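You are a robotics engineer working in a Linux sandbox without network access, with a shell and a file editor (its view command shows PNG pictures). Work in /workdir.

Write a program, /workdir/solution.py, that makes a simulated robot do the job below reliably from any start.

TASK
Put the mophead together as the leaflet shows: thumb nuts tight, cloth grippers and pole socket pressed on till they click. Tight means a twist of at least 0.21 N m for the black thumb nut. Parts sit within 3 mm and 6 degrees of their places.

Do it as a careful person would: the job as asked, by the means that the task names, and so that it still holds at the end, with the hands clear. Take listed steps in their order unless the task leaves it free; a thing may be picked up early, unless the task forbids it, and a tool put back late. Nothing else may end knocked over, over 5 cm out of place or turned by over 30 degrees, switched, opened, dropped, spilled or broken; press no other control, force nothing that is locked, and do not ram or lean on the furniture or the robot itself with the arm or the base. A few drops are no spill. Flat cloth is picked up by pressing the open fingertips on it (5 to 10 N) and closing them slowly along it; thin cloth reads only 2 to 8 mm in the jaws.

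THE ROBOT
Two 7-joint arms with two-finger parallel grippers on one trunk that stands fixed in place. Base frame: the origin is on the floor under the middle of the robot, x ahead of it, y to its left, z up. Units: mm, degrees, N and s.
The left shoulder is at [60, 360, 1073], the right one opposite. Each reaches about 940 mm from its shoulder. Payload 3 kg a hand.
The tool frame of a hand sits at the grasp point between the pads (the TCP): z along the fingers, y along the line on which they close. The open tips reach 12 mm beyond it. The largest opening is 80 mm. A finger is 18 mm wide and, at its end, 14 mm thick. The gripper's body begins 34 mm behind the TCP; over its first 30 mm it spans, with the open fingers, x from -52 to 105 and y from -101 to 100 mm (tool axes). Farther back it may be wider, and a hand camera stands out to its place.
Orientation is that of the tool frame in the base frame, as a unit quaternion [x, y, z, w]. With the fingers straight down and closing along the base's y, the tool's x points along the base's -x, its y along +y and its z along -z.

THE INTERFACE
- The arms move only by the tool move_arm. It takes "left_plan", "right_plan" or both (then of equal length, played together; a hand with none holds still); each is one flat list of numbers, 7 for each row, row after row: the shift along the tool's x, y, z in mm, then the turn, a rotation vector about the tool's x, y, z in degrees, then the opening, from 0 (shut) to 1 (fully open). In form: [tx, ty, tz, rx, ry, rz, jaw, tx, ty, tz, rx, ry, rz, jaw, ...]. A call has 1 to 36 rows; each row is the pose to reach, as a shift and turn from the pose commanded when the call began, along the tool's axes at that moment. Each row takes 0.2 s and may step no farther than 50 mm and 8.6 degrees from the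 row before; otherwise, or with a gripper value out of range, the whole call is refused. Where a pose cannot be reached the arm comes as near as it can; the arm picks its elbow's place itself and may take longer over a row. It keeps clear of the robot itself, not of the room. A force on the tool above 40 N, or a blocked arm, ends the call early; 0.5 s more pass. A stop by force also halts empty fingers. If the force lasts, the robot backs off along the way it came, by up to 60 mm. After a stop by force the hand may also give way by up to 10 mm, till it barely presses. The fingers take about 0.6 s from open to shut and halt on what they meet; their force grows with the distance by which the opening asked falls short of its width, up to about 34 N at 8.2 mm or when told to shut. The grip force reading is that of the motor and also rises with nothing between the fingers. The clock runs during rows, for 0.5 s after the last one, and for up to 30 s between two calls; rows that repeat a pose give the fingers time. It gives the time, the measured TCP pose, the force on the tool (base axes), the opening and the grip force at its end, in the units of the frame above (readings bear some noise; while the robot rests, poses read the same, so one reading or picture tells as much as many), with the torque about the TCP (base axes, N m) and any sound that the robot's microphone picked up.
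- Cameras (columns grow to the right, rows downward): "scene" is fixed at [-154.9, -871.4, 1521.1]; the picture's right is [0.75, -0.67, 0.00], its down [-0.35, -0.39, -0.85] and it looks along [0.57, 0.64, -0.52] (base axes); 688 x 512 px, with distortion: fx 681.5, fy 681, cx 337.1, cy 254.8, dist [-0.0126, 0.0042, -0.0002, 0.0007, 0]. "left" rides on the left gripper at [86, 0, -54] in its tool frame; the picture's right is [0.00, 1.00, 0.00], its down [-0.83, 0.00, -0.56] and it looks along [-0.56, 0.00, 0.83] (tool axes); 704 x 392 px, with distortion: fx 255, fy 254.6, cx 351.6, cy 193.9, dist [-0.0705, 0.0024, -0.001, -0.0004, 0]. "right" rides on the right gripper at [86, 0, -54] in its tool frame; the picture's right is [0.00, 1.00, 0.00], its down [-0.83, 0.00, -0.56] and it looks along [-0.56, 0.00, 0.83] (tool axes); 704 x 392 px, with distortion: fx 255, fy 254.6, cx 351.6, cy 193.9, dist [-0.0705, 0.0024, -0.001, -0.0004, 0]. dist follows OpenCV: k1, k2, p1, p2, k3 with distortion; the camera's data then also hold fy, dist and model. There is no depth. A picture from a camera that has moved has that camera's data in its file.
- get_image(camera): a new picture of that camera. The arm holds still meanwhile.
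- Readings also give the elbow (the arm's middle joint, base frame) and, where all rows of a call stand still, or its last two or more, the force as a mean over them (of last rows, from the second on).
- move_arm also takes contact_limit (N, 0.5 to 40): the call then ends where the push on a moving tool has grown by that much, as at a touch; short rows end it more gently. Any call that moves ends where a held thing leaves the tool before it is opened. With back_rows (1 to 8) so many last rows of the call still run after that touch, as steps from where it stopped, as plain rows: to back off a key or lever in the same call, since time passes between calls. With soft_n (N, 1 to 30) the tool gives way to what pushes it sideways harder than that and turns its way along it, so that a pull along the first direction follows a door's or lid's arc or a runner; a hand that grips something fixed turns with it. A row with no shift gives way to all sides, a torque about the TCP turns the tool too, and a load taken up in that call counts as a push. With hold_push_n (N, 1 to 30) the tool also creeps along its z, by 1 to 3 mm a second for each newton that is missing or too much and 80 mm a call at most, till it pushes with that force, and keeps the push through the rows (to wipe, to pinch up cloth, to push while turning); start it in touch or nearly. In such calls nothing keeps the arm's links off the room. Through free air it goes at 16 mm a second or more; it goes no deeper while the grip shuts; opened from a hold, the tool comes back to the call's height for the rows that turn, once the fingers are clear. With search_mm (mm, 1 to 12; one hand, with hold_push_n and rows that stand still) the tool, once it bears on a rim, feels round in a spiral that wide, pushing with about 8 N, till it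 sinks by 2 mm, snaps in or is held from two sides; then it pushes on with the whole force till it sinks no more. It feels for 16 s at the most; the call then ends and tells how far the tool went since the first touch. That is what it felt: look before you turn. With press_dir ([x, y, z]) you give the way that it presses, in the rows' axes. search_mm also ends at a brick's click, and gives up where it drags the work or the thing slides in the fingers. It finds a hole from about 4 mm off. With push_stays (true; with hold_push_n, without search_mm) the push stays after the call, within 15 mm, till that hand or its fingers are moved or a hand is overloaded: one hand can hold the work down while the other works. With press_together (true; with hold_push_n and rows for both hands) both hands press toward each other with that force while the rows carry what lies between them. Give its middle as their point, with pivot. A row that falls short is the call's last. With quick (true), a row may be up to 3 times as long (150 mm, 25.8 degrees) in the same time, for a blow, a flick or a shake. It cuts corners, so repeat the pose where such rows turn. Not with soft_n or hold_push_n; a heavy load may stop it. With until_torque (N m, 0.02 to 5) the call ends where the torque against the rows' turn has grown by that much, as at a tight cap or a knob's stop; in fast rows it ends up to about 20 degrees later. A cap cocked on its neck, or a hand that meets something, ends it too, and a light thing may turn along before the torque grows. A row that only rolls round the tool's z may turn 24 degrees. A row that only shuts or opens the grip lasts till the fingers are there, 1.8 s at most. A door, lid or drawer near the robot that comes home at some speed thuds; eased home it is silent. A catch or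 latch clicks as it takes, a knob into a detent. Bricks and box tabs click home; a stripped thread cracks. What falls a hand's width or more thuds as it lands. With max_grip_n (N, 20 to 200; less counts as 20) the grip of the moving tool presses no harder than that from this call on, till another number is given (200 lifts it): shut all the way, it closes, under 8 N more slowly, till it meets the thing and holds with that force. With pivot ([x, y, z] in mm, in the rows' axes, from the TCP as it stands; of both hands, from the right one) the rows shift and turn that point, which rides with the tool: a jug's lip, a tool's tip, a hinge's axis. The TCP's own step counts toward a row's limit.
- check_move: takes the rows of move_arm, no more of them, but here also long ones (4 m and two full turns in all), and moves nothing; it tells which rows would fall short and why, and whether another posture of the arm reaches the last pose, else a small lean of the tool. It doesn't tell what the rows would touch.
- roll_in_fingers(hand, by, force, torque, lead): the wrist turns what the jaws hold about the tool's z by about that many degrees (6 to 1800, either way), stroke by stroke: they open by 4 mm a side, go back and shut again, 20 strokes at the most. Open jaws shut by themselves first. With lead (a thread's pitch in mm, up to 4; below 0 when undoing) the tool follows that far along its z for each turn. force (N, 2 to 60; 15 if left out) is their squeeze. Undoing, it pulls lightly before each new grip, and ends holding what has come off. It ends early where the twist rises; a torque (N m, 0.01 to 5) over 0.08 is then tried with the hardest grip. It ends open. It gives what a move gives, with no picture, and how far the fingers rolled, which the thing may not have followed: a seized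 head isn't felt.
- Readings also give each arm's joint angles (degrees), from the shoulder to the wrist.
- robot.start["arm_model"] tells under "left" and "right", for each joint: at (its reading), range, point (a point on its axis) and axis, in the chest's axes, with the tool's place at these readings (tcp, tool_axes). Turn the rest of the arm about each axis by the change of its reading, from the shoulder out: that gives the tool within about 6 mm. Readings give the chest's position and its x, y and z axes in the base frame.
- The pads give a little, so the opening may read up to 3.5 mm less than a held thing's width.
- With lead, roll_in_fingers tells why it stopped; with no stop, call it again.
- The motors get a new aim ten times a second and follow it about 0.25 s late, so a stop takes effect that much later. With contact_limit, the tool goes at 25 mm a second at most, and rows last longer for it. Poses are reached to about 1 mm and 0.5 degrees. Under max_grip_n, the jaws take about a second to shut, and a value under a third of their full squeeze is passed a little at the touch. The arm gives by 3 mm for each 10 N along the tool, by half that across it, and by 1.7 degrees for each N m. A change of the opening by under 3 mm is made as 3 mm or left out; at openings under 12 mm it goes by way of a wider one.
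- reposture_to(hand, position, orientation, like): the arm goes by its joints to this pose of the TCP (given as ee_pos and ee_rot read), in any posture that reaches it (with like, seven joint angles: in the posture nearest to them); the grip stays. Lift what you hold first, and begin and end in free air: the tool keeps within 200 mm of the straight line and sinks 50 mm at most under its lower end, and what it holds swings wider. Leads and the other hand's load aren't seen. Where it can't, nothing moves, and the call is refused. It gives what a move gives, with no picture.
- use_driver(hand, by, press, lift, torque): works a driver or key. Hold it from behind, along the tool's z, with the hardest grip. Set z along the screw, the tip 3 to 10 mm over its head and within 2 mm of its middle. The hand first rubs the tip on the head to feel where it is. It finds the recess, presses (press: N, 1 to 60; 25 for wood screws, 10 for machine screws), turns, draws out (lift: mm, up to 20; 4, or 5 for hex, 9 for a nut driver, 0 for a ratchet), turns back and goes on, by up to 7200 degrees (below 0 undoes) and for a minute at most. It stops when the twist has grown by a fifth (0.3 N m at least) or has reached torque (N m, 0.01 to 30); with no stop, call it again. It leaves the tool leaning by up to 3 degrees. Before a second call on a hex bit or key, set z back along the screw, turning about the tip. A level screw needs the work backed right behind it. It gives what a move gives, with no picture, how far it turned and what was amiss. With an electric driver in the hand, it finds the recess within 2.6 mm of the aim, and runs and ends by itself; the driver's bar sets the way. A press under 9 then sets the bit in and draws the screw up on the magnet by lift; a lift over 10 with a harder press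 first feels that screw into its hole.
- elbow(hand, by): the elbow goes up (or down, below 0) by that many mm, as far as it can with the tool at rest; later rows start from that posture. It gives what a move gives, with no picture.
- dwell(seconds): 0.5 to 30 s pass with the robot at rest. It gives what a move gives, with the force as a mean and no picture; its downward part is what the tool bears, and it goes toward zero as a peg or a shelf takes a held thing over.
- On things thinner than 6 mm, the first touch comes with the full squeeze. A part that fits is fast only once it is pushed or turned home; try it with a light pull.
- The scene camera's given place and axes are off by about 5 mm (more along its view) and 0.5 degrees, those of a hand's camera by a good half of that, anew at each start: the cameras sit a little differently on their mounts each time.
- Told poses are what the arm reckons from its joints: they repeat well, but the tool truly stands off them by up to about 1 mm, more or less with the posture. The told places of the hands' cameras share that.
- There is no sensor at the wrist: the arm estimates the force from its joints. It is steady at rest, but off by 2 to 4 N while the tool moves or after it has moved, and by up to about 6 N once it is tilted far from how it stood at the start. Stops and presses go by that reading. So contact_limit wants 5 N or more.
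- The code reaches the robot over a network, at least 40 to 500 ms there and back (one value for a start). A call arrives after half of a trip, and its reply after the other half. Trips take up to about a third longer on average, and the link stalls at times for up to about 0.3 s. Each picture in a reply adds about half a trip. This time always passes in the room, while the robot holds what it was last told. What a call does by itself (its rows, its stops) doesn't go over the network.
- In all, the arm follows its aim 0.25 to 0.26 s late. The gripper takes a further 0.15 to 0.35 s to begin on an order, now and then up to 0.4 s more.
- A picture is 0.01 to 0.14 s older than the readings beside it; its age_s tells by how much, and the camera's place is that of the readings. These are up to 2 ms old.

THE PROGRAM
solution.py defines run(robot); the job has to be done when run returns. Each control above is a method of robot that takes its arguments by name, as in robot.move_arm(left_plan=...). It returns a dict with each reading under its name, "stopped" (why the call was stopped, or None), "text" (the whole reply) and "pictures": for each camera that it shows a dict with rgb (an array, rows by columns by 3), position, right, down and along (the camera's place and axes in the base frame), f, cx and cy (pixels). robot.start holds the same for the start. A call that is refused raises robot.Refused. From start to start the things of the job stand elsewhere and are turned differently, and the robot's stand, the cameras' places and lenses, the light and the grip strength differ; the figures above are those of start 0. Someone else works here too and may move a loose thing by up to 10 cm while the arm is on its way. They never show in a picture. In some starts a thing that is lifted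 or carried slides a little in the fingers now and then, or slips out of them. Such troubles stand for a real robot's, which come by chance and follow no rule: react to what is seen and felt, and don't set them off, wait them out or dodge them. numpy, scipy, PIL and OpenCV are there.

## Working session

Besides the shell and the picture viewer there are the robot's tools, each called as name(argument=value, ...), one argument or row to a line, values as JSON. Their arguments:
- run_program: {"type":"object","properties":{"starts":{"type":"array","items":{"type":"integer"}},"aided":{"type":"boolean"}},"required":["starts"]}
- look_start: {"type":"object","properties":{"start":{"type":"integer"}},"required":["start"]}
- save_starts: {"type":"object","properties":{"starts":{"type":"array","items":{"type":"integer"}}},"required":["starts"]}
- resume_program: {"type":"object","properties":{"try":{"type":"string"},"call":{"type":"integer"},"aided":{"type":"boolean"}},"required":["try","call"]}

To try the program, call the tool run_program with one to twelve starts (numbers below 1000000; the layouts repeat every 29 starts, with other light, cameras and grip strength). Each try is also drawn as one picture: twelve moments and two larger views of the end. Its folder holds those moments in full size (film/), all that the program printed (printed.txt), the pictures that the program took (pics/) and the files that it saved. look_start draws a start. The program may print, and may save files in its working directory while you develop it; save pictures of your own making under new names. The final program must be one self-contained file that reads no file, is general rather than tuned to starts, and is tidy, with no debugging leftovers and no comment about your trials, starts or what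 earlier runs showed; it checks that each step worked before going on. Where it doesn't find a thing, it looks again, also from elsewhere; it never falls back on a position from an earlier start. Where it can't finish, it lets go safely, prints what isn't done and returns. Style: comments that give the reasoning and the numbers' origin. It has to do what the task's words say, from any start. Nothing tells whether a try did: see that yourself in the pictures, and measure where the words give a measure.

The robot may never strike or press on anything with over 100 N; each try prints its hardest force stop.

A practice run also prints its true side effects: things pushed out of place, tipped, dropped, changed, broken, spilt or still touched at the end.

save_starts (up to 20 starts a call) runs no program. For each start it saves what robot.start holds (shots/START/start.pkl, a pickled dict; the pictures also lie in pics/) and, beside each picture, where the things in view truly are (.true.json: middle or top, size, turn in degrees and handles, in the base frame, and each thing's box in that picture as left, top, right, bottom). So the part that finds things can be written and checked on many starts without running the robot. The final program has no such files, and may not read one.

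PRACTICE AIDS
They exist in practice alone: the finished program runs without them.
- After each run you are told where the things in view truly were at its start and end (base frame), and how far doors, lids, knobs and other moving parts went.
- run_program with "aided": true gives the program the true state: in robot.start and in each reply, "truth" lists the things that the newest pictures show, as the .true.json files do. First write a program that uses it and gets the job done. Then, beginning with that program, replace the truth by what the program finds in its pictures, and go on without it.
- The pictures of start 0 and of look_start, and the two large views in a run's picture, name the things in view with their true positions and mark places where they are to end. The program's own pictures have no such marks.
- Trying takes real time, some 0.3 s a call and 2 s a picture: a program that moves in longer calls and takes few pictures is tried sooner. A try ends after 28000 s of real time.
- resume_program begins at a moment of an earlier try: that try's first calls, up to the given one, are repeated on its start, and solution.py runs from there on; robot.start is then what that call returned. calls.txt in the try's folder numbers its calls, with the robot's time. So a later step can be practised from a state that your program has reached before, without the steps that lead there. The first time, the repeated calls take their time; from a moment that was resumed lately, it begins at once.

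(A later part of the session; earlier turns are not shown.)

View /workdir/pics/a.png

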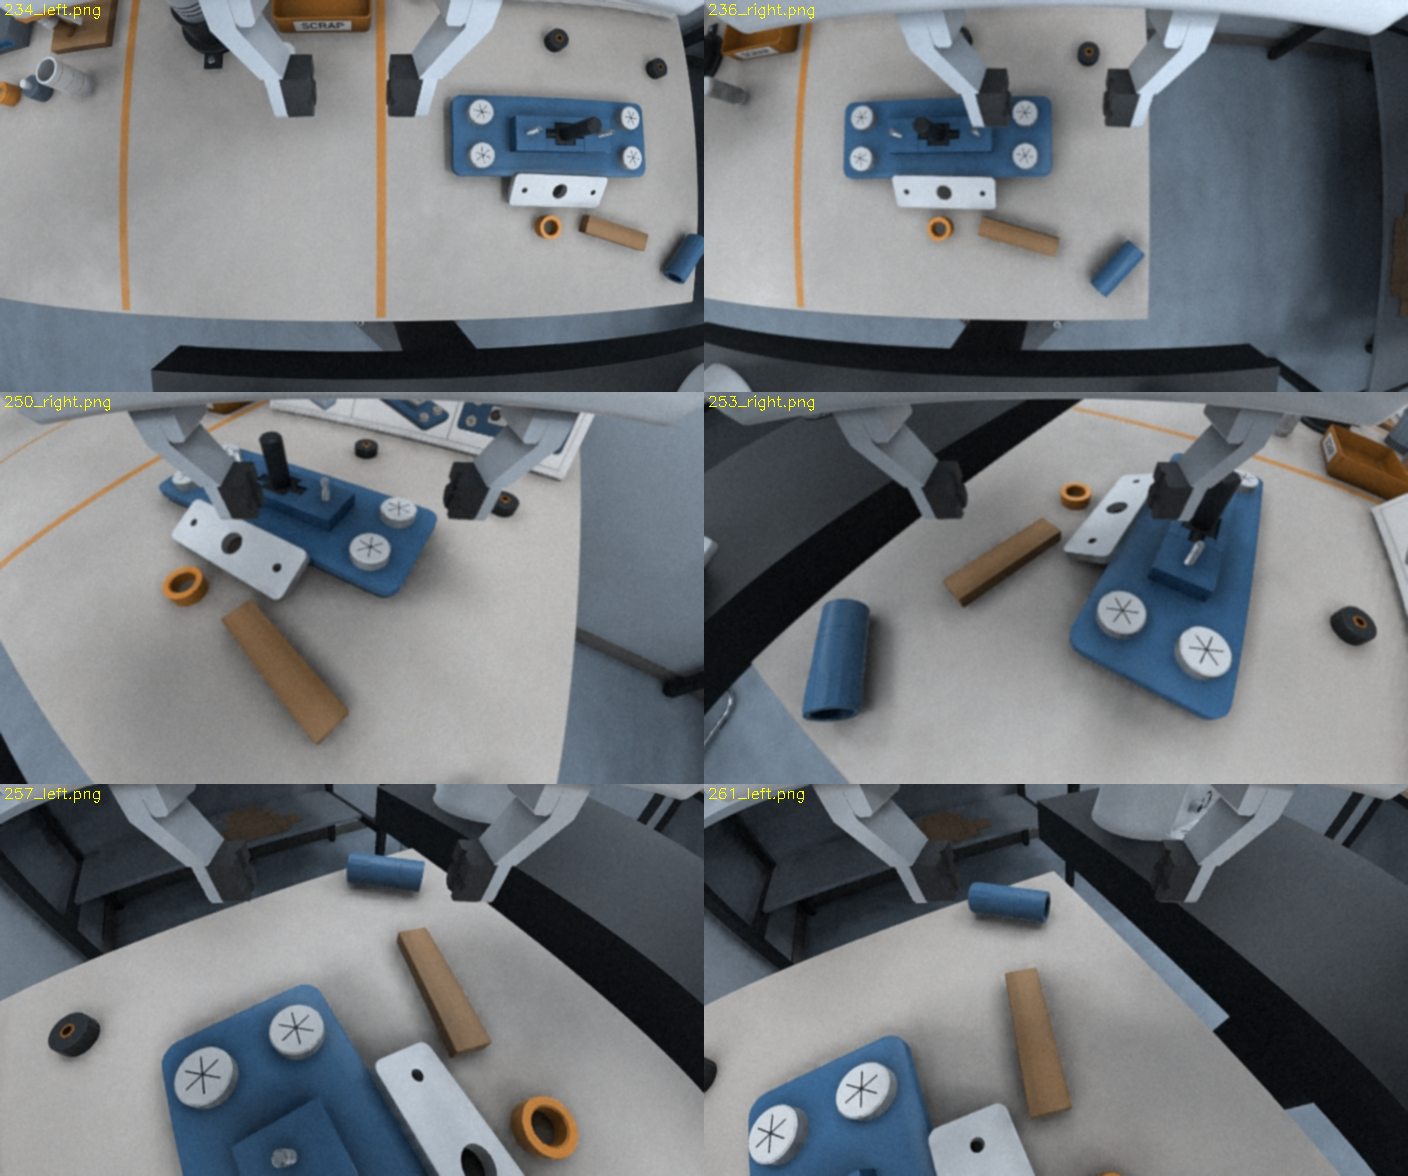

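```bash
cd /workdir && ls && wc -l src/*.py && cat src/a_geometry.py src/b_vision.py
```

```text
build.sh
dev
pics
runs
shots
solution.py
src
src_019
src_020
src_022
src_025
src_026
src_027
start0
  255 src/a_geometry.py
  202 src/b_vision.py
  270 src/c_find.py
  175 src/d_motion.py
  184 src/e_plan.py
  523 src/f_job.py
 1609 total
"""Puts the mophead together in the leaflet's order: four cloth grippers pressed into the frame, the swivel post,
the keeper plate, two thumb nuts screwed tight, the marker ring, and the pole socket pressed on with its ribs up.

Every part has a shape, which is fitted to the edges in the hand cameras' pictures: from high up to find the part,
from near by to take it, in the jaws to aim it, and in its seat to check the step. The last millimetres go by feel.
Whatever does not go as planned raises Trouble; the robot then looks over the bench anew and takes the step up again.
"""

import collections
import contextlib
import functools
import itertools

import cv2
import numpy as np
from scipy.spatial import ConvexHull
from scipy.spatial.transform import Rotation

BENCH = 740.0  # height of the bench top
UP = np.array([0.0, 0.0, 1.0])
HANDS = ("left", "right")
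SIDE = {"left": 1, "right": -1}  # the sign of y on a hand's own side


# ---------------------------------------------------------------------------
# Poses: 4 x 4 matrices in mm, angles in degrees
# ---------------------------------------------------------------------------

def spin(vector):
    """The rotation matrix of a rotation vector."""
    return Rotation.from_rotvec(np.array(vector, float), degrees=True).as_matrix()


def spin_of(matrix):
    """The rotation vector of a rotation matrix."""
    return Rotation.from_matrix(matrix).as_rotvec(degrees=True)


def pose(position=(0, 0, 0), rotation=np.eye(3)):
    matrix = np.eye(4)
    matrix[:3, :3], matrix[:3, 3] = rotation, position
    return matrix


def place(matrix, points):
    """Points given in a pose's own axes, as seen from outside."""
    return np.asarray(points, float) @ matrix[:3, :3].T + matrix[:3, 3]


def shifted(matrix, by):
    return pose(matrix[:3, 3] + by, matrix[:3, :3])


def turned(matrix, yaw):
    """A pose turned about its own z."""
    return matrix @ pose(rotation=spin(UP * yaw))


def heading(vector):
    return np.degrees(np.arctan2(vector[1], vector[0]))


def wrap(angle):
    return (angle + 180) % 360 - 180


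def angle_between(a, b):
    return np.degrees(np.arctan2(np.linalg.norm(np.cross(a, b)), a @ b))


def gap(a, b):
    """The level distance between two points."""
    return float(np.hypot(a[0] - b[0], a[1] - b[1]))


# ---------------------------------------------------------------------------
# Shapes: each thing is a few convex solids. The same shapes tell what a
# picture ought to show and how near the hand comes to a thing.
# ---------------------------------------------------------------------------

# Colours of faces that look up, read off the pictures as (brightness, blueness): see View. The bench is (1, 0)
# in full light and darker near things. Blueness does not change in a shadow, so it carries most edges.
BENCH_COLOUR = (0.8, 0.0)
BLUE, DEEP_BLUE, BORE = (0.52, 1.1), (0.17, 0.28), (0.12, 0.45)
WHITE, BLACK, SHADE = (1.1, 0.3), (0.25, 0.1), (0.13, 0.1)
YELLOW, DEEP_YELLOW, BRASS = (0.72, -1.85), (0.3, -0.5), (0.45, -0.9)
UNKNOWN = (np.nan, np.nan)  # hides what lies behind it and gives no edges itself


class Solid:
    """The convex hull of some points, with its faces and edges."""

    def __init__(self, points, colour):
        self.points, self.colour = np.array(points, float), np.array(colour)
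        hull = ConvexHull(self.points)
        self.planes, face = np.unique(hull.equations.round(5) + 0.0, axis=0, return_inverse=True)
        face = face.ravel()
        edges = np.array([(*np.delete(corners, k), face[i], face[j])
                          for i, (corners, others) in enumerate(zip(hull.simplices, hull.neighbors))
                          for k, j in enumerate(others) if j > i and face[i] != face[j]])
        self.ends, self.sides = self.points[edges[:, :2]], edges[:, 2:]
        normals = self.planes[self.sides, :3]
        self.sharp = np.sum(normals[:, 0] * normals[:, 1], axis=1) < 0.5  # folds by over 60 degrees
        self.middle = (self.points.min(axis=0) + self.points.max(axis=0)) / 2
        self.radius = np.linalg.norm(self.points - self.middle, axis=1).max()
        wire = np.concatenate([np.linspace(a, b, int(np.linalg.norm(b - a) / 6) + 2) for a, b in self.ends])
        self.wire = wire[np.unique((wire / 4).round(), axis=0, return_index=True)[1]]  # points along its edges

    def hit(self, eye, rays):
        """The unit rays from eye that meet the solid: their numbers, lengths and the faces' normals."""
        to = self.middle - eye
        near = np.flatnonzero(to @ to - np.maximum(rays @ to, 0) ** 2 < self.radius ** 2)
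        slope = rays[near] @ self.planes[:, :3].T + 1e-12
        length = -(self.planes[:, :3] @ eye + self.planes[:, 3]) / slope
        enters = np.where(slope < 0, length, -np.inf)
        first = enters.max(axis=1)
        met = (first > 0) & (first < np.where(slope > 0, length, np.inf).min(axis=1))
        return near[met], first[met], self.planes[enters[met].argmax(axis=1), :3]

    def seen_edges(self, eye, spacing):
        """Points and directions along the outline and the sharp folds that face the eye."""
        facing = (self.planes[:, :3] @ eye + self.planes[:, 3] > 0)[self.sides]
        ends = self.ends[(facing[:, 0] != facing[:, 1]) | (facing[:, 0] & self.sharp)]
        along = ends[:, 1] - ends[:, 0]
        length = np.linalg.norm(along, axis=1)
        run = np.cumsum(length)
        at = np.arange(spacing / 2, length.sum(), spacing)
        edge = np.searchsorted(run, at)
        way = along[edge] / length[edge, None]
        return ends[edge, 1] - way * (run[edge] - at)[:, None], way

    def distance(self, points):
        """How far points lie outside (a little too short near corners, which errs on the safe side)."""
        return (points @ self.planes[:, :3].T + self.planes[:, 3]).max(axis=-1)


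def slab(half_x, half_y, corner, low, high, colour, at=(0, 0), bevel=(0, 0)):
    """An upright block with rounded corners; bevel takes its lower and upper rim off."""
    layers = [(low, bevel[0]), (low + bevel[0], 0), (high - bevel[1], 0), (high, bevel[1])]
    points = []
    for z, cut in dict.fromkeys(layers):
        for angle in np.radians(np.arange(7.5, 360, 15) if corner else np.arange(45, 360, 90)):
            c, s = np.cos(angle), np.sin(angle)
            points.append((at[0] + np.sign(c) * (half_x - corner) + (corner - cut) * c,
                           at[1] + np.sign(s) * (half_y - corner) + (corner - cut) * s, z))
    return Solid(points, colour)


def drum(radius, low, high, colour, at=(0, 0), bevel=(0, 0)):
    return slab(radius, radius, radius, low, high, colour, at, bevel)


def mouth(radius, z, colour, at=(0, 0), layer=1):
    """A hole or a mark, as a thin coloured disc on a face."""
    return drum(radius, z - 0.03 * layer, z + 0.03 * layer, colour, at)


def box(x, y, z, colour=UNKNOWN):
    return Solid(list(itertools.product(x, y, z)), colour)


# The parts, measured in close pictures. Each has its origin in its middle and z up as it is mounted,
# except the frame, whose origin lies on the bench. x is the long way of frame, plate and the post's pins.
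HOLES = [(u, v) for u in (-103, 103) for v in (-26, 26)]
STUDS = [(-48, 0), (48, 0)]
SHAPES = {
    "frame": [slab(133, 48, 10, 0, 6, SHADE), slab(135.4, 50.3, 13, 6, 14.7, BLUE, bevel=(1.5, 0.8)),
              slab(63.8, 21, 0, 14.7, 28.5, BLUE),
              slab(13.55, 13.55, 0, 28, 28.53, DEEP_BLUE), slab(25.6, 5.5, 0, 28, 28.56, DEEP_BLUE),
              *[mouth(10.8, 14.7, SHADE, at) for at in HOLES],
              *[drum(3, 28.5, 48, UNKNOWN, at) for at in STUDS]],
    "cloth gripper": [drum(14.7, -1.7, 7.7, WHITE, bevel=(1.2, 0)), drum(10, -8, -1.7, WHITE)],
    "post": [slab(12.7, 12.7, 1.4, -28, -15, BLACK, bevel=(0.8, 0.8)), drum(8.8, -15, 28, BLACK, bevel=(0, 2.3)),
             Solid(drum(4.8, -24, 24, BLACK).points[:, ::-1] - (0, 0, 20.5), BLACK)],
    "plate": [slab(64.1, 21, 3.7, -4, 4, WHITE, bevel=(0.7, 0.7)),
              *[mouth(radius, z, (0.4, 0), at) for z in (-4, 4)
                for radius, at in [(9.6, (0, 0)), (3.4, STUDS[0]), (3.4, STUDS[1])]]],
    "rest": [box((-50, 50), (-12, 12), (0, 12))],  # the wooden block that the plate comes on
    "nut": [drum(14.2, -6, 6, BLACK, bevel=(0.8, 1)), mouth(5.1, 6, BRASS), mouth(2.9, 6, SHADE, layer=2)],
    "ring": [drum(14.9, -6, 6, YELLOW, bevel=(0.5, 0.5)), *[mouth(9.6, z, DEEP_YELLOW) for z in (-6, 6)]],
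    "socket": [drum(14, -35, 35, BLUE, bevel=(0.5, 0.5)), mouth(9.3, -35, BORE), mouth(10.6, 35, BORE)],
}

# The gripper's body, the bracket behind it and the camera on its stalk, in the tool's axes: the
# maker's outer measures, with the undersides (34, 45 and 49 mm behind the TCP) found by touch.
PALM = [box((-32, 32), (-101, 101), (-100, -34)), box((-52, -30), (-35, 35), (-110, -45))]
CAMERA_BODY = [box((62, 106), (-20, 20), (-90, -48)), box((30, 64), (-12, 12), (-110, -62))]
WRIST = [box((-55, 55), (-55, 55), (-330, -100))]


@functools.lru_cache(maxsize=64)
def fingers(opening):
    """Two pads, 18 mm wide and 14 mm thick, with the links that lead outward and back from them."""
    solids = []
    for side in (-1, 1):
        y = side * (opening / 2 + np.array([-0.5, 14.5, 6, 14, 30]))
        solids.append(box((-9.5, 9.5), y[:2], (-10, 12.3)))
        solids.append(Solid([(x, *yz) for x in (-10.5, 10.5) for yz in
                             [(y[2], -8), (y[1], -4), (y[4], -22), (y[4], -36), (y[3], -36)]], UNKNOWN))
    return solids


class Thing:
    """A shape at a pose."""

    def __init__(self, kind, at, solids=None):
        self.kind, self.at = kind, at
        self.solids = SHAPES[kind] if solids is None else solids

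    @property
    def middle(self):
        return self.at[:3, 3]

    @property
    def axis(self):
        return self.at[:3, 2]

    @property
    def tilt(self):
        return angle_between(self.axis, UP)

    @property
    def upright(self):
        return self.tilt < 6

    @property
    def leans(self):
        return 6 <= self.tilt <= 174

    @property
    def yaw(self):
        """The way that its axis leans, or else its long way."""
        return heading(self.axis if self.leans and self.kind != "plate" else self.at[:3, 0])

    @property
    def bottom(self):
        return self.corners()[:, 2].min()

    @property
    def top(self):
        return self.corners()[:, 2].max()

    def corners(self):
        return place(self.at, np.concatenate([solid.points for solid in self.solids]))

    def wire(self):
        return place(self.at, np.concatenate([solid.wire for solid in self.solids]))

    def within(self, outer):
        """The same thing, where its pose was given in the axes of an outer pose."""
        return Thing(self.kind, outer @ self.at, self.solids)

    def distance(self, points):
        own = place(np.linalg.inv(self.at), points)
        return np.min([solid.distance(own) for solid in self.solids], axis=0)


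# ---------------------------------------------------------------------------
# Seeing: a shape is drawn into a picture and its pose is fitted to the edges there
# ---------------------------------------------------------------------------

def told_pose(picture):
    """A camera's pose as the robot tells it; its axes are the picture's right, down and along."""
    axes = np.array([picture["right"], picture["down"], picture["along"]], float).T
    return pose(picture["position"], Rotation.from_matrix(axes).as_matrix())


class Camera:
    """A hand's camera: where it is said to sit on the tool, and how far it truly sits off that."""

    def __init__(self, picture, tool):
        self.seat = np.linalg.inv(tool) @ told_pose(picture)
        self.error = np.eye(4)


class View:
    """One picture of a hand's camera, with its colours taken relative to the bench's."""

    def __init__(self, picture, camera, opening, load=None):
        self.camera, self.told = camera, told_pose(picture)
        self.tool = self.told @ np.linalg.inv(camera.seat)
        self.hand = Thing("hand", self.tool, PALM[:1] + fingers(round(opening, 1)))
        self.lens = np.array([[picture["f"], 0, picture["cx"]],
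                              [0, picture.get("fy", picture["f"]), picture["cy"]], [0, 0, 1]], float)
        self.dist = np.array(picture.get("dist", np.zeros(5)), float)
        rgb = cv2.GaussianBlur(np.asarray(picture["rgb"], np.float32), (0, 0), 0.8)  # against the grain
        self.size = np.array(rgb.shape[1::-1])
        rgb /= self.bench_colour(rgb, [load.within(self.tool)] if load else [])
        self.image = np.dstack([rgb.mean(axis=2), 2.5 * (rgb[..., 2] - rgb[..., 0])])

    @property
    def at(self):
        return self.told @ self.camera.error

    @property
    def eye(self):
        return self.at[:3, 3]

    def bench_colour(self, rgb, held):
        """The bench is the largest bright area in front of the robot; the exposure follows the view."""
        pixels = np.mgrid[4:self.size[0]:8, 4:self.size[1]:8].reshape(2, -1).T
        rays = self.rays(pixels)
        spots = self.onto(rays, BENCH)
        free = self.draw(rays, held)[1] < 0
        ahead = free & (rays[:, 2] < 0) & (np.abs(spots[:, 0] - 520) < 220) & (np.abs(spots[:, 1] - 50) < 330)
        chosen = pixels[ahead if ahead.sum() > 150 else free]
        colours = rgb[chosen[:, 1], chosen[:, 0]]
        light = colours[:, :2].sum(axis=1)
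        return np.median(colours[light > 0.75 * np.percentile(light, 85)], axis=0)

    def project(self, points, at=None):
        """The pixels of points; those behind the camera or far out of its field land off the picture."""
        q = place(np.linalg.inv(self.at if at is None else at), points)
        depth = np.maximum(q[..., 2], np.hypot(q[..., 0], q[..., 1]) / 2.2 + 1e-6)
        x, y = q[..., 0] / depth, q[..., 1] / depth
        k1, k2, p1, p2, k3 = self.dist
        r = x * x + y * y
        scale = 1 + r * (k1 + r * (k2 + r * k3))
        bent = np.stack([x * scale + 2 * p1 * x * y + p2 * (r + 2 * x * x),
                         y * scale + 2 * p2 * x * y + p1 * (r + 2 * y * y)], axis=-1)
        return bent * np.diag(self.lens)[:2] + self.lens[:2, 2]

    def rays(self, pixels):
        flat = cv2.undistortPointsIter(np.array(pixels, float).reshape(-1, 1, 2), self.lens, self.dist,
                                       None, None, (cv2.TERM_CRITERIA_COUNT, 20, 0)).reshape(-1, 2)
        rays = np.c_[flat, np.ones(len(flat))] @ self.at[:3, :3].T
        return rays / np.linalg.norm(rays, axis=1, keepdims=True)

    def onto(self, rays, height):
        """Where rays meet a level plane."""
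        return self.eye + rays * ((height - self.eye[2]) / np.minimum(rays[:, 2:], -1e-3))

    def inside(self, pixels, margin=3):
        return np.all((pixels >= margin) & (pixels <= self.size - 1 - margin), axis=-1)

    def read(self, pixels):
        """The colours at pixels, which may lie between whole ones."""
        image, at = self.image, np.clip(pixels, 0, self.size - 1.001)
        x, y = at[..., 0].astype(int), at[..., 1].astype(int)
        a, b = at[..., :1] - x[..., None], at[..., 1:] - y[..., None]
        return ((image[y, x] * (1 - a) + image[y, x + 1] * a) * (1 - b)
                + (image[y + 1, x] * (1 - a) + image[y + 1, x + 1] * a) * b)

    def draw(self, rays, things, bare=False):
        """The colour that each ray ought to show, and the number of the solid it meets (-1: the bench)."""
        colours, solid_met = np.tile(BENCH_COLOUR, (len(rays), 1)), np.full(len(rays), -1)
        nearest, number = np.full(len(rays), np.inf), 0
        for thing in things if bare else [*things, self.hand]:
            eye, own_rays = place(np.linalg.inv(thing.at), self.eye), rays @ thing.at[:3, :3]
            # The light comes from above; but the top of a held part lies in the hand's shadow.
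            on_top = -0.15 if np.linalg.norm(thing.middle - self.tool[:3, 3]) < 35 else 0.35
            for solid in thing.solids:
                met, length, normals = solid.hit(eye, own_rays)
                front = length < nearest[met]
                met = met[front]
                light = 0.65 + on_top * np.clip(normals[front] @ thing.at[2, :3], 0, 1)
                colours[met], solid_met[met], nearest[met] = light[:, None] * solid.colour, number, length[front]
                number += 1
        return colours, solid_met


class Edges:
    """The edges that a thing ought to show in a view, each with the step in colour across it.

    With bare, those that the hand hides or that lie off the picture count too.
    """

    def __init__(self, view, thing, others, bare=False):
        eye = place(np.linalg.inv(thing.at), view.eye)
        spacing = 2.5 * np.linalg.norm(eye) / view.lens[0, 0]  # a point every 2.5 px
        pieces = [solid.seen_edges(eye, spacing) for solid in thing.solids]
        owner = np.concatenate([np.full(len(piece[0]), i) for i, piece in enumerate(pieces)])
        points, ways = (np.concatenate(column) for column in zip(*pieces))
        pixels = view.project(place(thing.at, points))
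        along = view.project(place(thing.at, points + 0.1 * ways)) - pixels
        across = along[:, ::-1] * (1, -1) / (np.linalg.norm(along, axis=1, keepdims=True) + 1e-9)
        # Two pixels to either side: nearer edges than that run together in the blur.
        colours, solid = view.draw(view.rays(np.r_[pixels - 2 * across, pixels + 2 * across]), [thing, *others], bare)
        before, after = np.split(colours, 2)
        step = np.nan_to_num(after - before)
        contrast = np.linalg.norm(step, axis=1)
        keep = (solid.reshape(2, -1) == owner).any(axis=0) & (contrast > 0.25) & (view.inside(pixels, 5) | bare)
        self.view, self.points, self.pixels, self.across = view, points[keep], pixels[keep], across[keep]
        self.step = step[keep] / contrast[keep, None] ** 2
        self.trust = np.minimum(contrast[keep] / 0.7, 1)

    def strength(self, pixels, pick=slice(None)):
        """How much of its expected step each edge shows at pixels (one row of them to an edge)."""
        across = self.across[pick, None]
        change = self.view.read(pixels + across) - self.view.read(pixels - across)
        return np.sum(change * self.step[pick, None], axis=-1) / 0.5  # 2 px hold half of a blurred step

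    def best_shift(self, radius):
        """The shift in the picture, within so many pixels, at which most edges are met; and their share."""
        pick = slice(None, None, len(self.points) // 90 + 1)
        shifts = np.mgrid[-radius:radius + 0.1:1.5, -radius:radius + 0.1:1.5].reshape(2, -1).T
        met = np.clip(self.strength(self.pixels[pick, None] + shifts, pick), -0.3, 0.6).mean(axis=0) / 0.6
        return shifts[met.argmax()], met.max()

    def match(self, reach, shift=0.0):
        """Looks across each edge for its step: the pixels where it lies, and a weight (0: not found)."""
        offsets = np.arange(-reach - 0.5, reach + 0.6, 0.5)
        start = self.pixels + shift
        profile = self.strength(start[:, None] + offsets[:, None] * self.across[:, None])
        left, middle, right = profile[:, :-2], profile[:, 1:-1], profile[:, 2:]
        peak = (middle >= left) & (middle > right) & (middle > 0.25)
        merit = np.where(peak, np.minimum(middle, 1) * (1 - 0.5 * (offsets[1:-1] / reach) ** 2), 0)
        best = np.arange(len(start)), merit.argmax(axis=1)
        bend = np.minimum(left[best] - 2 * middle[best] + right[best], -1e-6)
        offset = offsets[1:-1][best[1]] + np.clip(0.25 * (left[best] - right[best]) / bend, -0.25, 0.25)
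        weight = np.where(peak[best], np.minimum(middle[best], 1) * self.trust, 0)
        return start + offset[:, None] * self.across, weight


def fit(views, thing, others, play, search=0, calibrate=False):
    """Moves a thing to where its edges are seen. Gives the share of its edges found, and their number.

    play is how far the thing may lie from its present pose, in mm along and degrees about the base's axes, and
    search how many pixels off it may appear. With calibrate, the mounting error of the views' camera is found too
    (a few mm, under half a degree). A thing that is there shows 0.7 to 1 of its edges; the frame from very near
    shows 0.55 and a part in the jaws' shadow 0.35. Chance gives up to 0.25. The callers' limits lie in between.
    """
    camera, start, start_error = views[0].camera, thing.at, views[0].camera.error
    eyes = {view: view.at for view in views}
    spread = np.r_[play, [3, 3, 5, 0.3, 0.3, 0.3] if calibrate else np.zeros(6)]
    free = np.flatnonzero(spread)

    def poses(units):
        change = np.zeros(12)
        change[free] = units * spread[free]
        return (pose(start[:3, 3] + change[:3], spin(change[3:6]) @ start[:3, :3]),
                pose(change[6:9], spin(change[9:])))

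    def misses(units):
        at, error = poses(units)
        return np.concatenate([np.sum((e.view.project(place(at, e.points), eyes[e.view] @ error) - pixels)
                                      * e.across, axis=1) for e, (pixels, _) in zip(edges, found)])

    units = np.zeros(len(free))
    for stage, reach in enumerate((4, 3, 2, 1.5)):
        edges = [e for e in (Edges(view, thing, others) for view in views) if len(e.points) >= 8]
        if not edges:
            return 0.0, 0
        found = [e.match(reach, e.best_shift(search)[0] if search and stage == 0 else 0.0) for e in edges]
        weight = np.concatenate([w for _, w in found])
        for turn in range(4):
            miss = misses(units)
            slopes = np.array([misses(units + 1e-3 * unit) - miss for unit in np.eye(len(free))]) / 1e-3
            # Edges are good to about 0.3 px, but neighbours err alike, so each counts as 1 px.
            firm = weight if stage == turn == 0 else weight / (1 + (miss * 3 / reach) ** 2)
            if len(free):
                units = units - np.linalg.solve((slopes * firm) @ slopes.T + np.eye(len(free)),
                                                (slopes * firm) @ miss + units)
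        thing.at, error = poses(units)
        camera.error = start_error @ error
    trust = np.concatenate([e.trust for e in edges])
    return float(trust[(weight > 0) & (np.abs(misses(units)) < 1.2)].sum() / trust.sum()), len(trust)
```

```bash
cd /workdir && cat src/c_find.py
```

```text
# ---------------------------------------------------------------------------
# Finding: the parts, the leaflet and whatever else stands about
# ---------------------------------------------------------------------------

UPRIGHT, LYING = np.eye(3), spin((0, 90, 0))
# How each kind lies on the bench: its turn, the height of its origin, and the yaws to try.
RESTS = {
    "frame": [(UPRIGHT, 0, range(0, 180, 5))],
    "cloth gripper": [(UPRIGHT, 8, [0])],
    "post": [(UPRIGHT, 28, range(0, 180, 15))],
    "plate": [(UPRIGHT, 16, range(0, 180, 6))],  # on its wooden rest, which is 12 mm high
    "nut": [(UPRIGHT, 6, [0])],
    "ring": [(UPRIGHT, 6, [0])],
    "socket": [(LYING, 14, range(0, 180, 12)), (UPRIGHT, 35, [0])],
}
# The tilts at which each kind can come to rest, from its shape.
TILTS = {"cloth gripper": (0, 58, 90, 180), "post": (0, 95.5), "plate": (0,), "nut": (0, 90, 180),
         "ring": (0, 90), "socket": (0, 90, 180)}
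MAIN_COLOUR = {"frame": BLUE, "cloth gripper": WHITE, "post": BLACK, "plate": WHITE, "nut": BLACK,
               "ring": YELLOW, "socket": BLUE}
WORKSPACE = ((200, 880), (-460, 560))  # x and y of the bench that the two hands can reach


def likeness(colours, colour):
    """1 where colours are this colour in some light, falling to 0 at 0.3 from it."""
    colour = np.array(colour)
    light = np.clip(colours @ colour / (colour @ colour), 0.6, 1.25)
    return np.clip(1 - np.linalg.norm(colours - light[..., None] * colour, axis=-1) / 0.3, 0, 1)


def hidden(view, things, colour=UNKNOWN):
    """A mask of the picture: what the hand and these things cover (or could show that colour), with a 4 px rim."""
    grid = np.mgrid[0:view.size[1]:3, 0:view.size[0]:3][::-1]
    colours, solid = view.draw(view.rays(grid.reshape(2, -1).T + 1), things)
    met = (solid >= 0) & (likeness(colours, colour) != 0)
    met = cv2.dilate(met.reshape(grid.shape[1:]).astype(np.uint8), np.ones((3, 3), np.uint8))
    return met.repeat(3, axis=0).repeat(3, axis=1)[:view.size[1], :view.size[0]] > 0


def look_up(view, image, points, outside=0):
    """An image's values where points appear in the view."""
    pixels = view.project(points)
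    x, y = np.moveaxis(np.clip(pixels.round().astype(int), 0, view.size - 1), -1, 0)
    return np.where(view.inside(pixels), image[y, x], outside)


def level_grid(area, step, height):
    x, y = np.meshgrid(np.arange(*area[0], step), np.arange(*area[1], step), indexing="ij")
    return np.dstack([x, y, np.full(x.shape, float(height))])


def blobs(view, kind, rest, mask):
    """Poses at which a patch of the kind's colour and outline stands out from what is around it."""
    turn, height, yaws = rest
    grid = level_grid(WORKSPACE, 2, BENCH + height + 10 * (kind == "frame"))  # the frame's blue begins over its foot
    seen = look_up(view, likeness(view.image, MAIN_COLOUR[kind]) * ~mask, grid).astype(np.float32)
    responses = []
    for yaw in yaws:
        outline = Thing(kind, pose(rotation=spin(UP * yaw) @ turn)).corners()[:, 1::-1] / 2
        half = int(np.abs(outline).max()) + 5
        inner = cv2.fillConvexPoly(np.zeros((2 * half + 1,) * 2, np.float32),
                                   cv2.convexHull((outline + half).round().astype(np.int32)), 1)
        rim = cv2.dilate(inner, np.ones((7, 7), np.uint8)) - inner
        responses.append(cv2.filter2D(seen, -1, inner / inner.sum() - rim / rim.sum()))
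    best, which = np.max(responses, axis=0), np.argmax(responses, axis=0)
    found = []
    while best.max() > 0.2 and len(found) < 8:
        cell = np.unravel_index(best.argmax(), best.shape)
        found.append(pose((*grid[cell][:2], BENCH + height), spin(UP * yaws[which[cell]]) @ turn))
        best[np.linalg.norm(grid - grid[cell], axis=2) < 1.5 * half + 8] = 0
    return found


def colour_share(view, thing, others):
    """The share of a thing's picture that has its main colour."""
    pixels = view.project(thing.corners())
    low, high = pixels.min(axis=0), pixels.max(axis=0)
    pixels = low + np.mgrid[0:1:24j, 0:1:24j].reshape(2, -1).T * (high - low)
    pixels = pixels[view.inside(pixels)]
    if not len(pixels):
        return 0.0
    main = [i for i, solid in enumerate(thing.solids) if tuple(solid.colour) == MAIN_COLOUR[thing.kind]]
    own = np.isin(view.draw(view.rays(pixels), [thing, *others])[1], main)
    return float(np.mean(likeness(view.read(pixels[own]), MAIN_COLOUR[thing.kind]) > 0.3)) if own.any() else 0.0


def star_depth(view, thing):
    """How much darker the middle of a cloth gripper's top is than its rim, where the star's rays end."""
    circle = np.array([(np.cos(a), np.sin(a), 0) for a in np.radians(np.arange(0, 360, 15))])
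    middle, rim = (view.read(view.project(place(thing.at, circle * r + UP * 8)))[:, 0] for r in (1, 9))
    return 1 - middle.mean() / np.percentile(rim, 75)


def level_play(thing, shift, yaw):
    """The play of a thing that rests on something level; a round one that stands has no yaw to find."""
    has_yaw = thing.kind in ("frame", "post", "plate") or thing.leans
    return [shift, shift, 0, 0, 0, yaw * has_yaw]


def find(view, kind, others, solids=None):
    """The things of a kind that a view shows, each with its score: edges, colour and enough of it in sight."""
    mask = hidden(view, others)
    found = []
    for rest in RESTS[kind]:
        for at in blobs(view, kind, rest, mask):
            scale = view.lens[0, 0] / np.linalg.norm(at[:3, 3] - view.eye)  # px to the mm
            # A standing post leans away in the picture, which hides its yaw from the blob search.
            tall = rest[1] > 20
            guesses = [Thing(kind, pose(at[:3, 3], spin(UP * yaw) @ rest[0])) for yaw in rest[2]] if tall \
                else [Thing(kind, at, solids)]
            search = (22 if tall else 6) * scale
            edges = [Edges(view, guess, others) for guess in guesses]
            thing = guesses[np.argmax([e.best_shift(search)[1] if len(e.points) > 15 else -1 for e in edges])]
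            share, count = fit([view], thing, others, level_play(thing, 15, 10), search=search)
            whole = len(Edges(view, thing, [], bare=True).points)
            score = share * min(colour_share(view, thing, others) / 0.7, 1) * min(count / (0.7 * whole + 1), 1)
            if kind == "cloth gripper" and star_depth(view, thing) < 0.08:
                score = 0  # a plain white cap, or a gripper on its back
            found.append((score, thing))
    return found


def stray_spots(views, kind, things, area, bench):
    """Points over the bench where the views agree on a kind's colour that no known thing accounts for.

    Yields each with its score, the surest first.
    """
    ground = level_grid(area, 4, BENCH).reshape(-1, 3)
    points = np.concatenate([ground[inset(bench, ground) > 0] + UP * height for height in range(6, 60, 6)])
    votes = []
    for view in views:
        seen = likeness(view.image, MAIN_COLOUR[kind]) * ~hidden(view, things, MAIN_COLOUR[kind])
        seen = cv2.GaussianBlur(seen, (0, 0), 4 * view.lens[0, 0] / (view.eye[2] - BENCH))  # over 4 mm
        votes.append(look_up(view, np.where(hidden(view, []), np.nan, seen), points, np.nan))
    score = np.nansum(votes, axis=0) / (np.isfinite(votes).sum(axis=0) + 0.5)
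    reach = np.linalg.norm(Thing(kind, pose()).corners(), axis=1).max() + 10
    while score.max(initial=0) > 0.1:
        best, spot = score.max(), points[score.argmax()]
        taken = np.linalg.norm(points - spot, axis=1) < reach
        for _ in range(5):  # on to the middle of the patch
            near = np.linalg.norm(points - spot, axis=1) < reach
            spot = np.average(points[near], axis=0, weights=score[near] ** 4)
        yield best, spot
        score[taken | near] = 0


def settled(part, floor=BENCH):
    """How a part comes to lie that is let go on a level: it tips over its lowest point into its nearest rest."""
    corners = part.corners()
    foot, side = corners[corners[:, 2].argmin()], np.cross(UP, part.axis)
    tilt = min(TILTS[part.kind], key=lambda tilt: abs(tilt - part.tilt))
    turn = spin(side / (np.linalg.norm(side) + 1e-9) * (tilt - part.tilt))
    part = Thing(part.kind, pose(foot + turn @ (part.middle - foot), turn @ part.at[:3, :3]))
    return Thing(part.kind, shifted(part.at, UP * (floor - part.bottom)))


def find_fallen(views, kind, others, spot):
    """The part that close views show at about a spot, however it has come to lie; and its score."""
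    found = []
    for tilt in TILTS[kind]:
        for yaw in range(0, 360, 30) if tilt % 180 else range(0, 180, 20) if kind in ("post", "plate") else [0]:
            part = Thing(kind, pose(spot, spin(UP * yaw) @ spin((tilt, 0, 0))))
            fit(views, part, others, [8, 8, 8, 15, 15, 15], search=20)
            share, count = fit(views, part, others, [3, 3, 3, 10, 10, 10])
            colour = np.mean([colour_share(view, part, others) for view in views])
            if part.bottom > BENCH - 4:
                score = share * min(colour / 0.6, 1) * min(count / 100, 1)
                found.append(((score - 0.5) * count, score, part))  # each edge counts for or against the pose
    _, score, part = max(found, key=lambda item: item[0], default=(0, 0, None))
    slack = 10 if kind in ("cloth gripper", "nut", "ring") else 6  # a small part's tilt is harder to see
    if part and min(abs(tilt - part.tilt) for tilt in TILTS[kind]) < slack:
        level = settled(part, BENCH if part.bottom < BENCH + 3 else part.bottom)
        part.at = pose((*part.middle[:2], level.middle[2]), level.at[:3, :3])
    return score, part


def bore_radius(view, socket):
    """The radius of the socket's bore at the end that faces the camera: there its dark gives way to the wall."""
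    end = socket.middle + 35 * socket.axis * np.sign(socket.axis @ (view.eye - socket.middle))
    radii = np.arange(7.5, 12.6, 0.1)
    ways = np.array([spin(socket.axis * angle) @ socket.at[:3, 0] for angle in range(0, 360, 10)])
    circles = view.project(end + radii[:, None, None] * ways)
    shifts = np.mgrid[-4:4.1:0.5, -4:4.1:0.5].reshape(2, -1).T  # px: the socket's place is good to about 2 mm
    light = view.read(circles + shifts[:, None, None]).sum(axis=-1).mean(axis=-1)
    return radii[4:-4][np.argmax((light[:, 8:] - light[:, :-8]).max(axis=0))]


LEAFLET_LEAN = 36.0  # from upright, measured in pictures


def leaflet_at(foot, yaw):
    """The leaflet as a wedge, 265 mm high and wider than it is, whose face rises from a point of its foot."""
    back = 265 * np.tan(np.radians(LEAFLET_LEAN))
    wedge = [(x, y, z) for y in (-330, 330) for x, z in ((0, 0), (back, 265), (back + 20, 0))]
    return Thing("leaflet", pose(foot, spin(UP * yaw)), [Solid(wedge, (1.0, 0.14))])


def find_leaflet(views, frame):
    """The leaflet stands behind the frame. Its print lines up in all views only on its true plane."""
    prints = []
    for view in views:
        light = view.image[..., 0]
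        detail = cv2.GaussianBlur(light, (0, 0), 1.5) - cv2.GaussianBlur(light, (0, 0), 6)
        prints.append(np.where(hidden(view, [frame]), np.nan, detail))
    face = level_grid(((10, 120), (-170, 170)), 5, 0).reshape(-1, 3) @ spin((0, LEAFLET_LEAN - 90, 0)).T

    def agreement(x, yaw):
        points = place(pose((x, frame.middle[1], BENCH), spin(UP * yaw)), face)
        seen = np.array([look_up(view, image, points, np.nan) for view, image in zip(views, prints)])
        count, seen = np.isfinite(seen).sum(axis=0), np.nan_to_num(seen)
        power = np.sum(seen ** 2, axis=0)
        return np.sum(seen.sum(axis=0) ** 2 - power) / (np.sum(power * np.maximum(count - 1, 0)) + 1)

    x, yaw = max(itertools.product(frame.middle[0] + np.arange(60, 330, 4), range(-9, 10, 3)),
                 key=lambda guess: agreement(*guess))
    x, yaw = max(itertools.product(x + np.arange(-4, 5), yaw + np.arange(-3, 4)),
                 key=lambda guess: agreement(*guess))
    return leaflet_at((x, frame.middle[1], BENCH), yaw)


def bare_bench(view):
    """A mask of the picture: the bench itself, which is smooth, bright and of no hue, and the tape on it."""
    light, hue = np.moveaxis(cv2.GaussianBlur(view.image, (0, 0), 1.0), -1, 0)
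    slope = cv2.blur(np.hypot(*np.gradient(light)), (3, 3))
    bare = (light > 0.6) & (np.abs(hue) < 0.11) & (slope < 0.016)
    tape = cv2.dilate(((light > 0.62) & (hue < -0.6)).astype(np.uint8), np.ones((11, 11), np.uint8))
    return cv2.morphologyEx(tape | bare, cv2.MORPH_OPEN, np.ones((7, 7), np.uint8)) > 0


def find_clutter(views, things, leaflet):
    """Points that other things on the bench fill: the views do not see past them to the bare bench.

    Over a broad thing they cannot, however low it is, so there the points over 40 mm are doubtful.
    Gives the sure points, the doubtful ones, and the corners of the bench as far as it was seen.
    """
    # Each pixel votes: -1 for empty, 1 for filled, 0 where the hand or a known thing is in the way.
    ballots = [np.where(hidden(view, things), 0, np.where(bare_bench(view), -1, 1)) for view in views]

    def votes(points):
        cast = np.array([look_up(view, ballot, points) for view, ballot in zip(views, ballots)])
        return np.sum(cast > 0, axis=0), np.sum(cast < 0, axis=0)

    ground = level_grid(WORKSPACE, 5, BENCH)
    before_leaflet = leaflet.distance(ground + UP) > 12
    filled, empty = votes(ground)
    _, patch = cv2.connectedComponents(((empty > filled) & before_leaflet).astype(np.uint8))
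    bare = ground[patch == 1 + np.bincount(patch.ravel())[1:].argmax()][:, :2]
    bench = cv2.convexHull(np.r_[bare, bare + (100, 0)].astype(np.float32))  # it goes on under what stands at the back
    standing = (inset(bench, ground) > 8) & before_leaflet & (filled >= 2)
    for thing in things:
        standing &= thing.distance(ground + UP * 8) > 12
    layers = {}
    for height in (4, 16, 28, 40, 52, 66, 82, 100, 120):
        filled, empty = votes(ground + UP * height)
        standing &= filled >= 2 * empty
        standing = cv2.morphologyEx(standing.astype(np.uint8), cv2.MORPH_OPEN, np.ones((3, 3), np.uint8)) > 0
        layers[height + 8] = standing.copy()  # up to the next layer, about
    _, patch, sizes, _ = cv2.connectedComponentsWithStats(layers[12].astype(np.uint8))
    broad = sizes[patch, 2:4].max(axis=-1) * 5 > 70  # mm: more than any bottle, cup or round part
    sure, doubtful = ([ground[layer & ((broad & (height > 40)) == doubt)] + UP * height
                       for height, layer in layers.items()] for doubt in (False, True))
    return np.concatenate(sure), np.concatenate(doubtful), bench


def inset(outline, points):
    """How far points lie inside an outline on the bench."""
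    spots = np.reshape(points, (-1, 3))[:, :2]
    return np.reshape([cv2.pointPolygonTest(outline, tuple(spot), True) for spot in spots], np.shape(points)[:-1])
```

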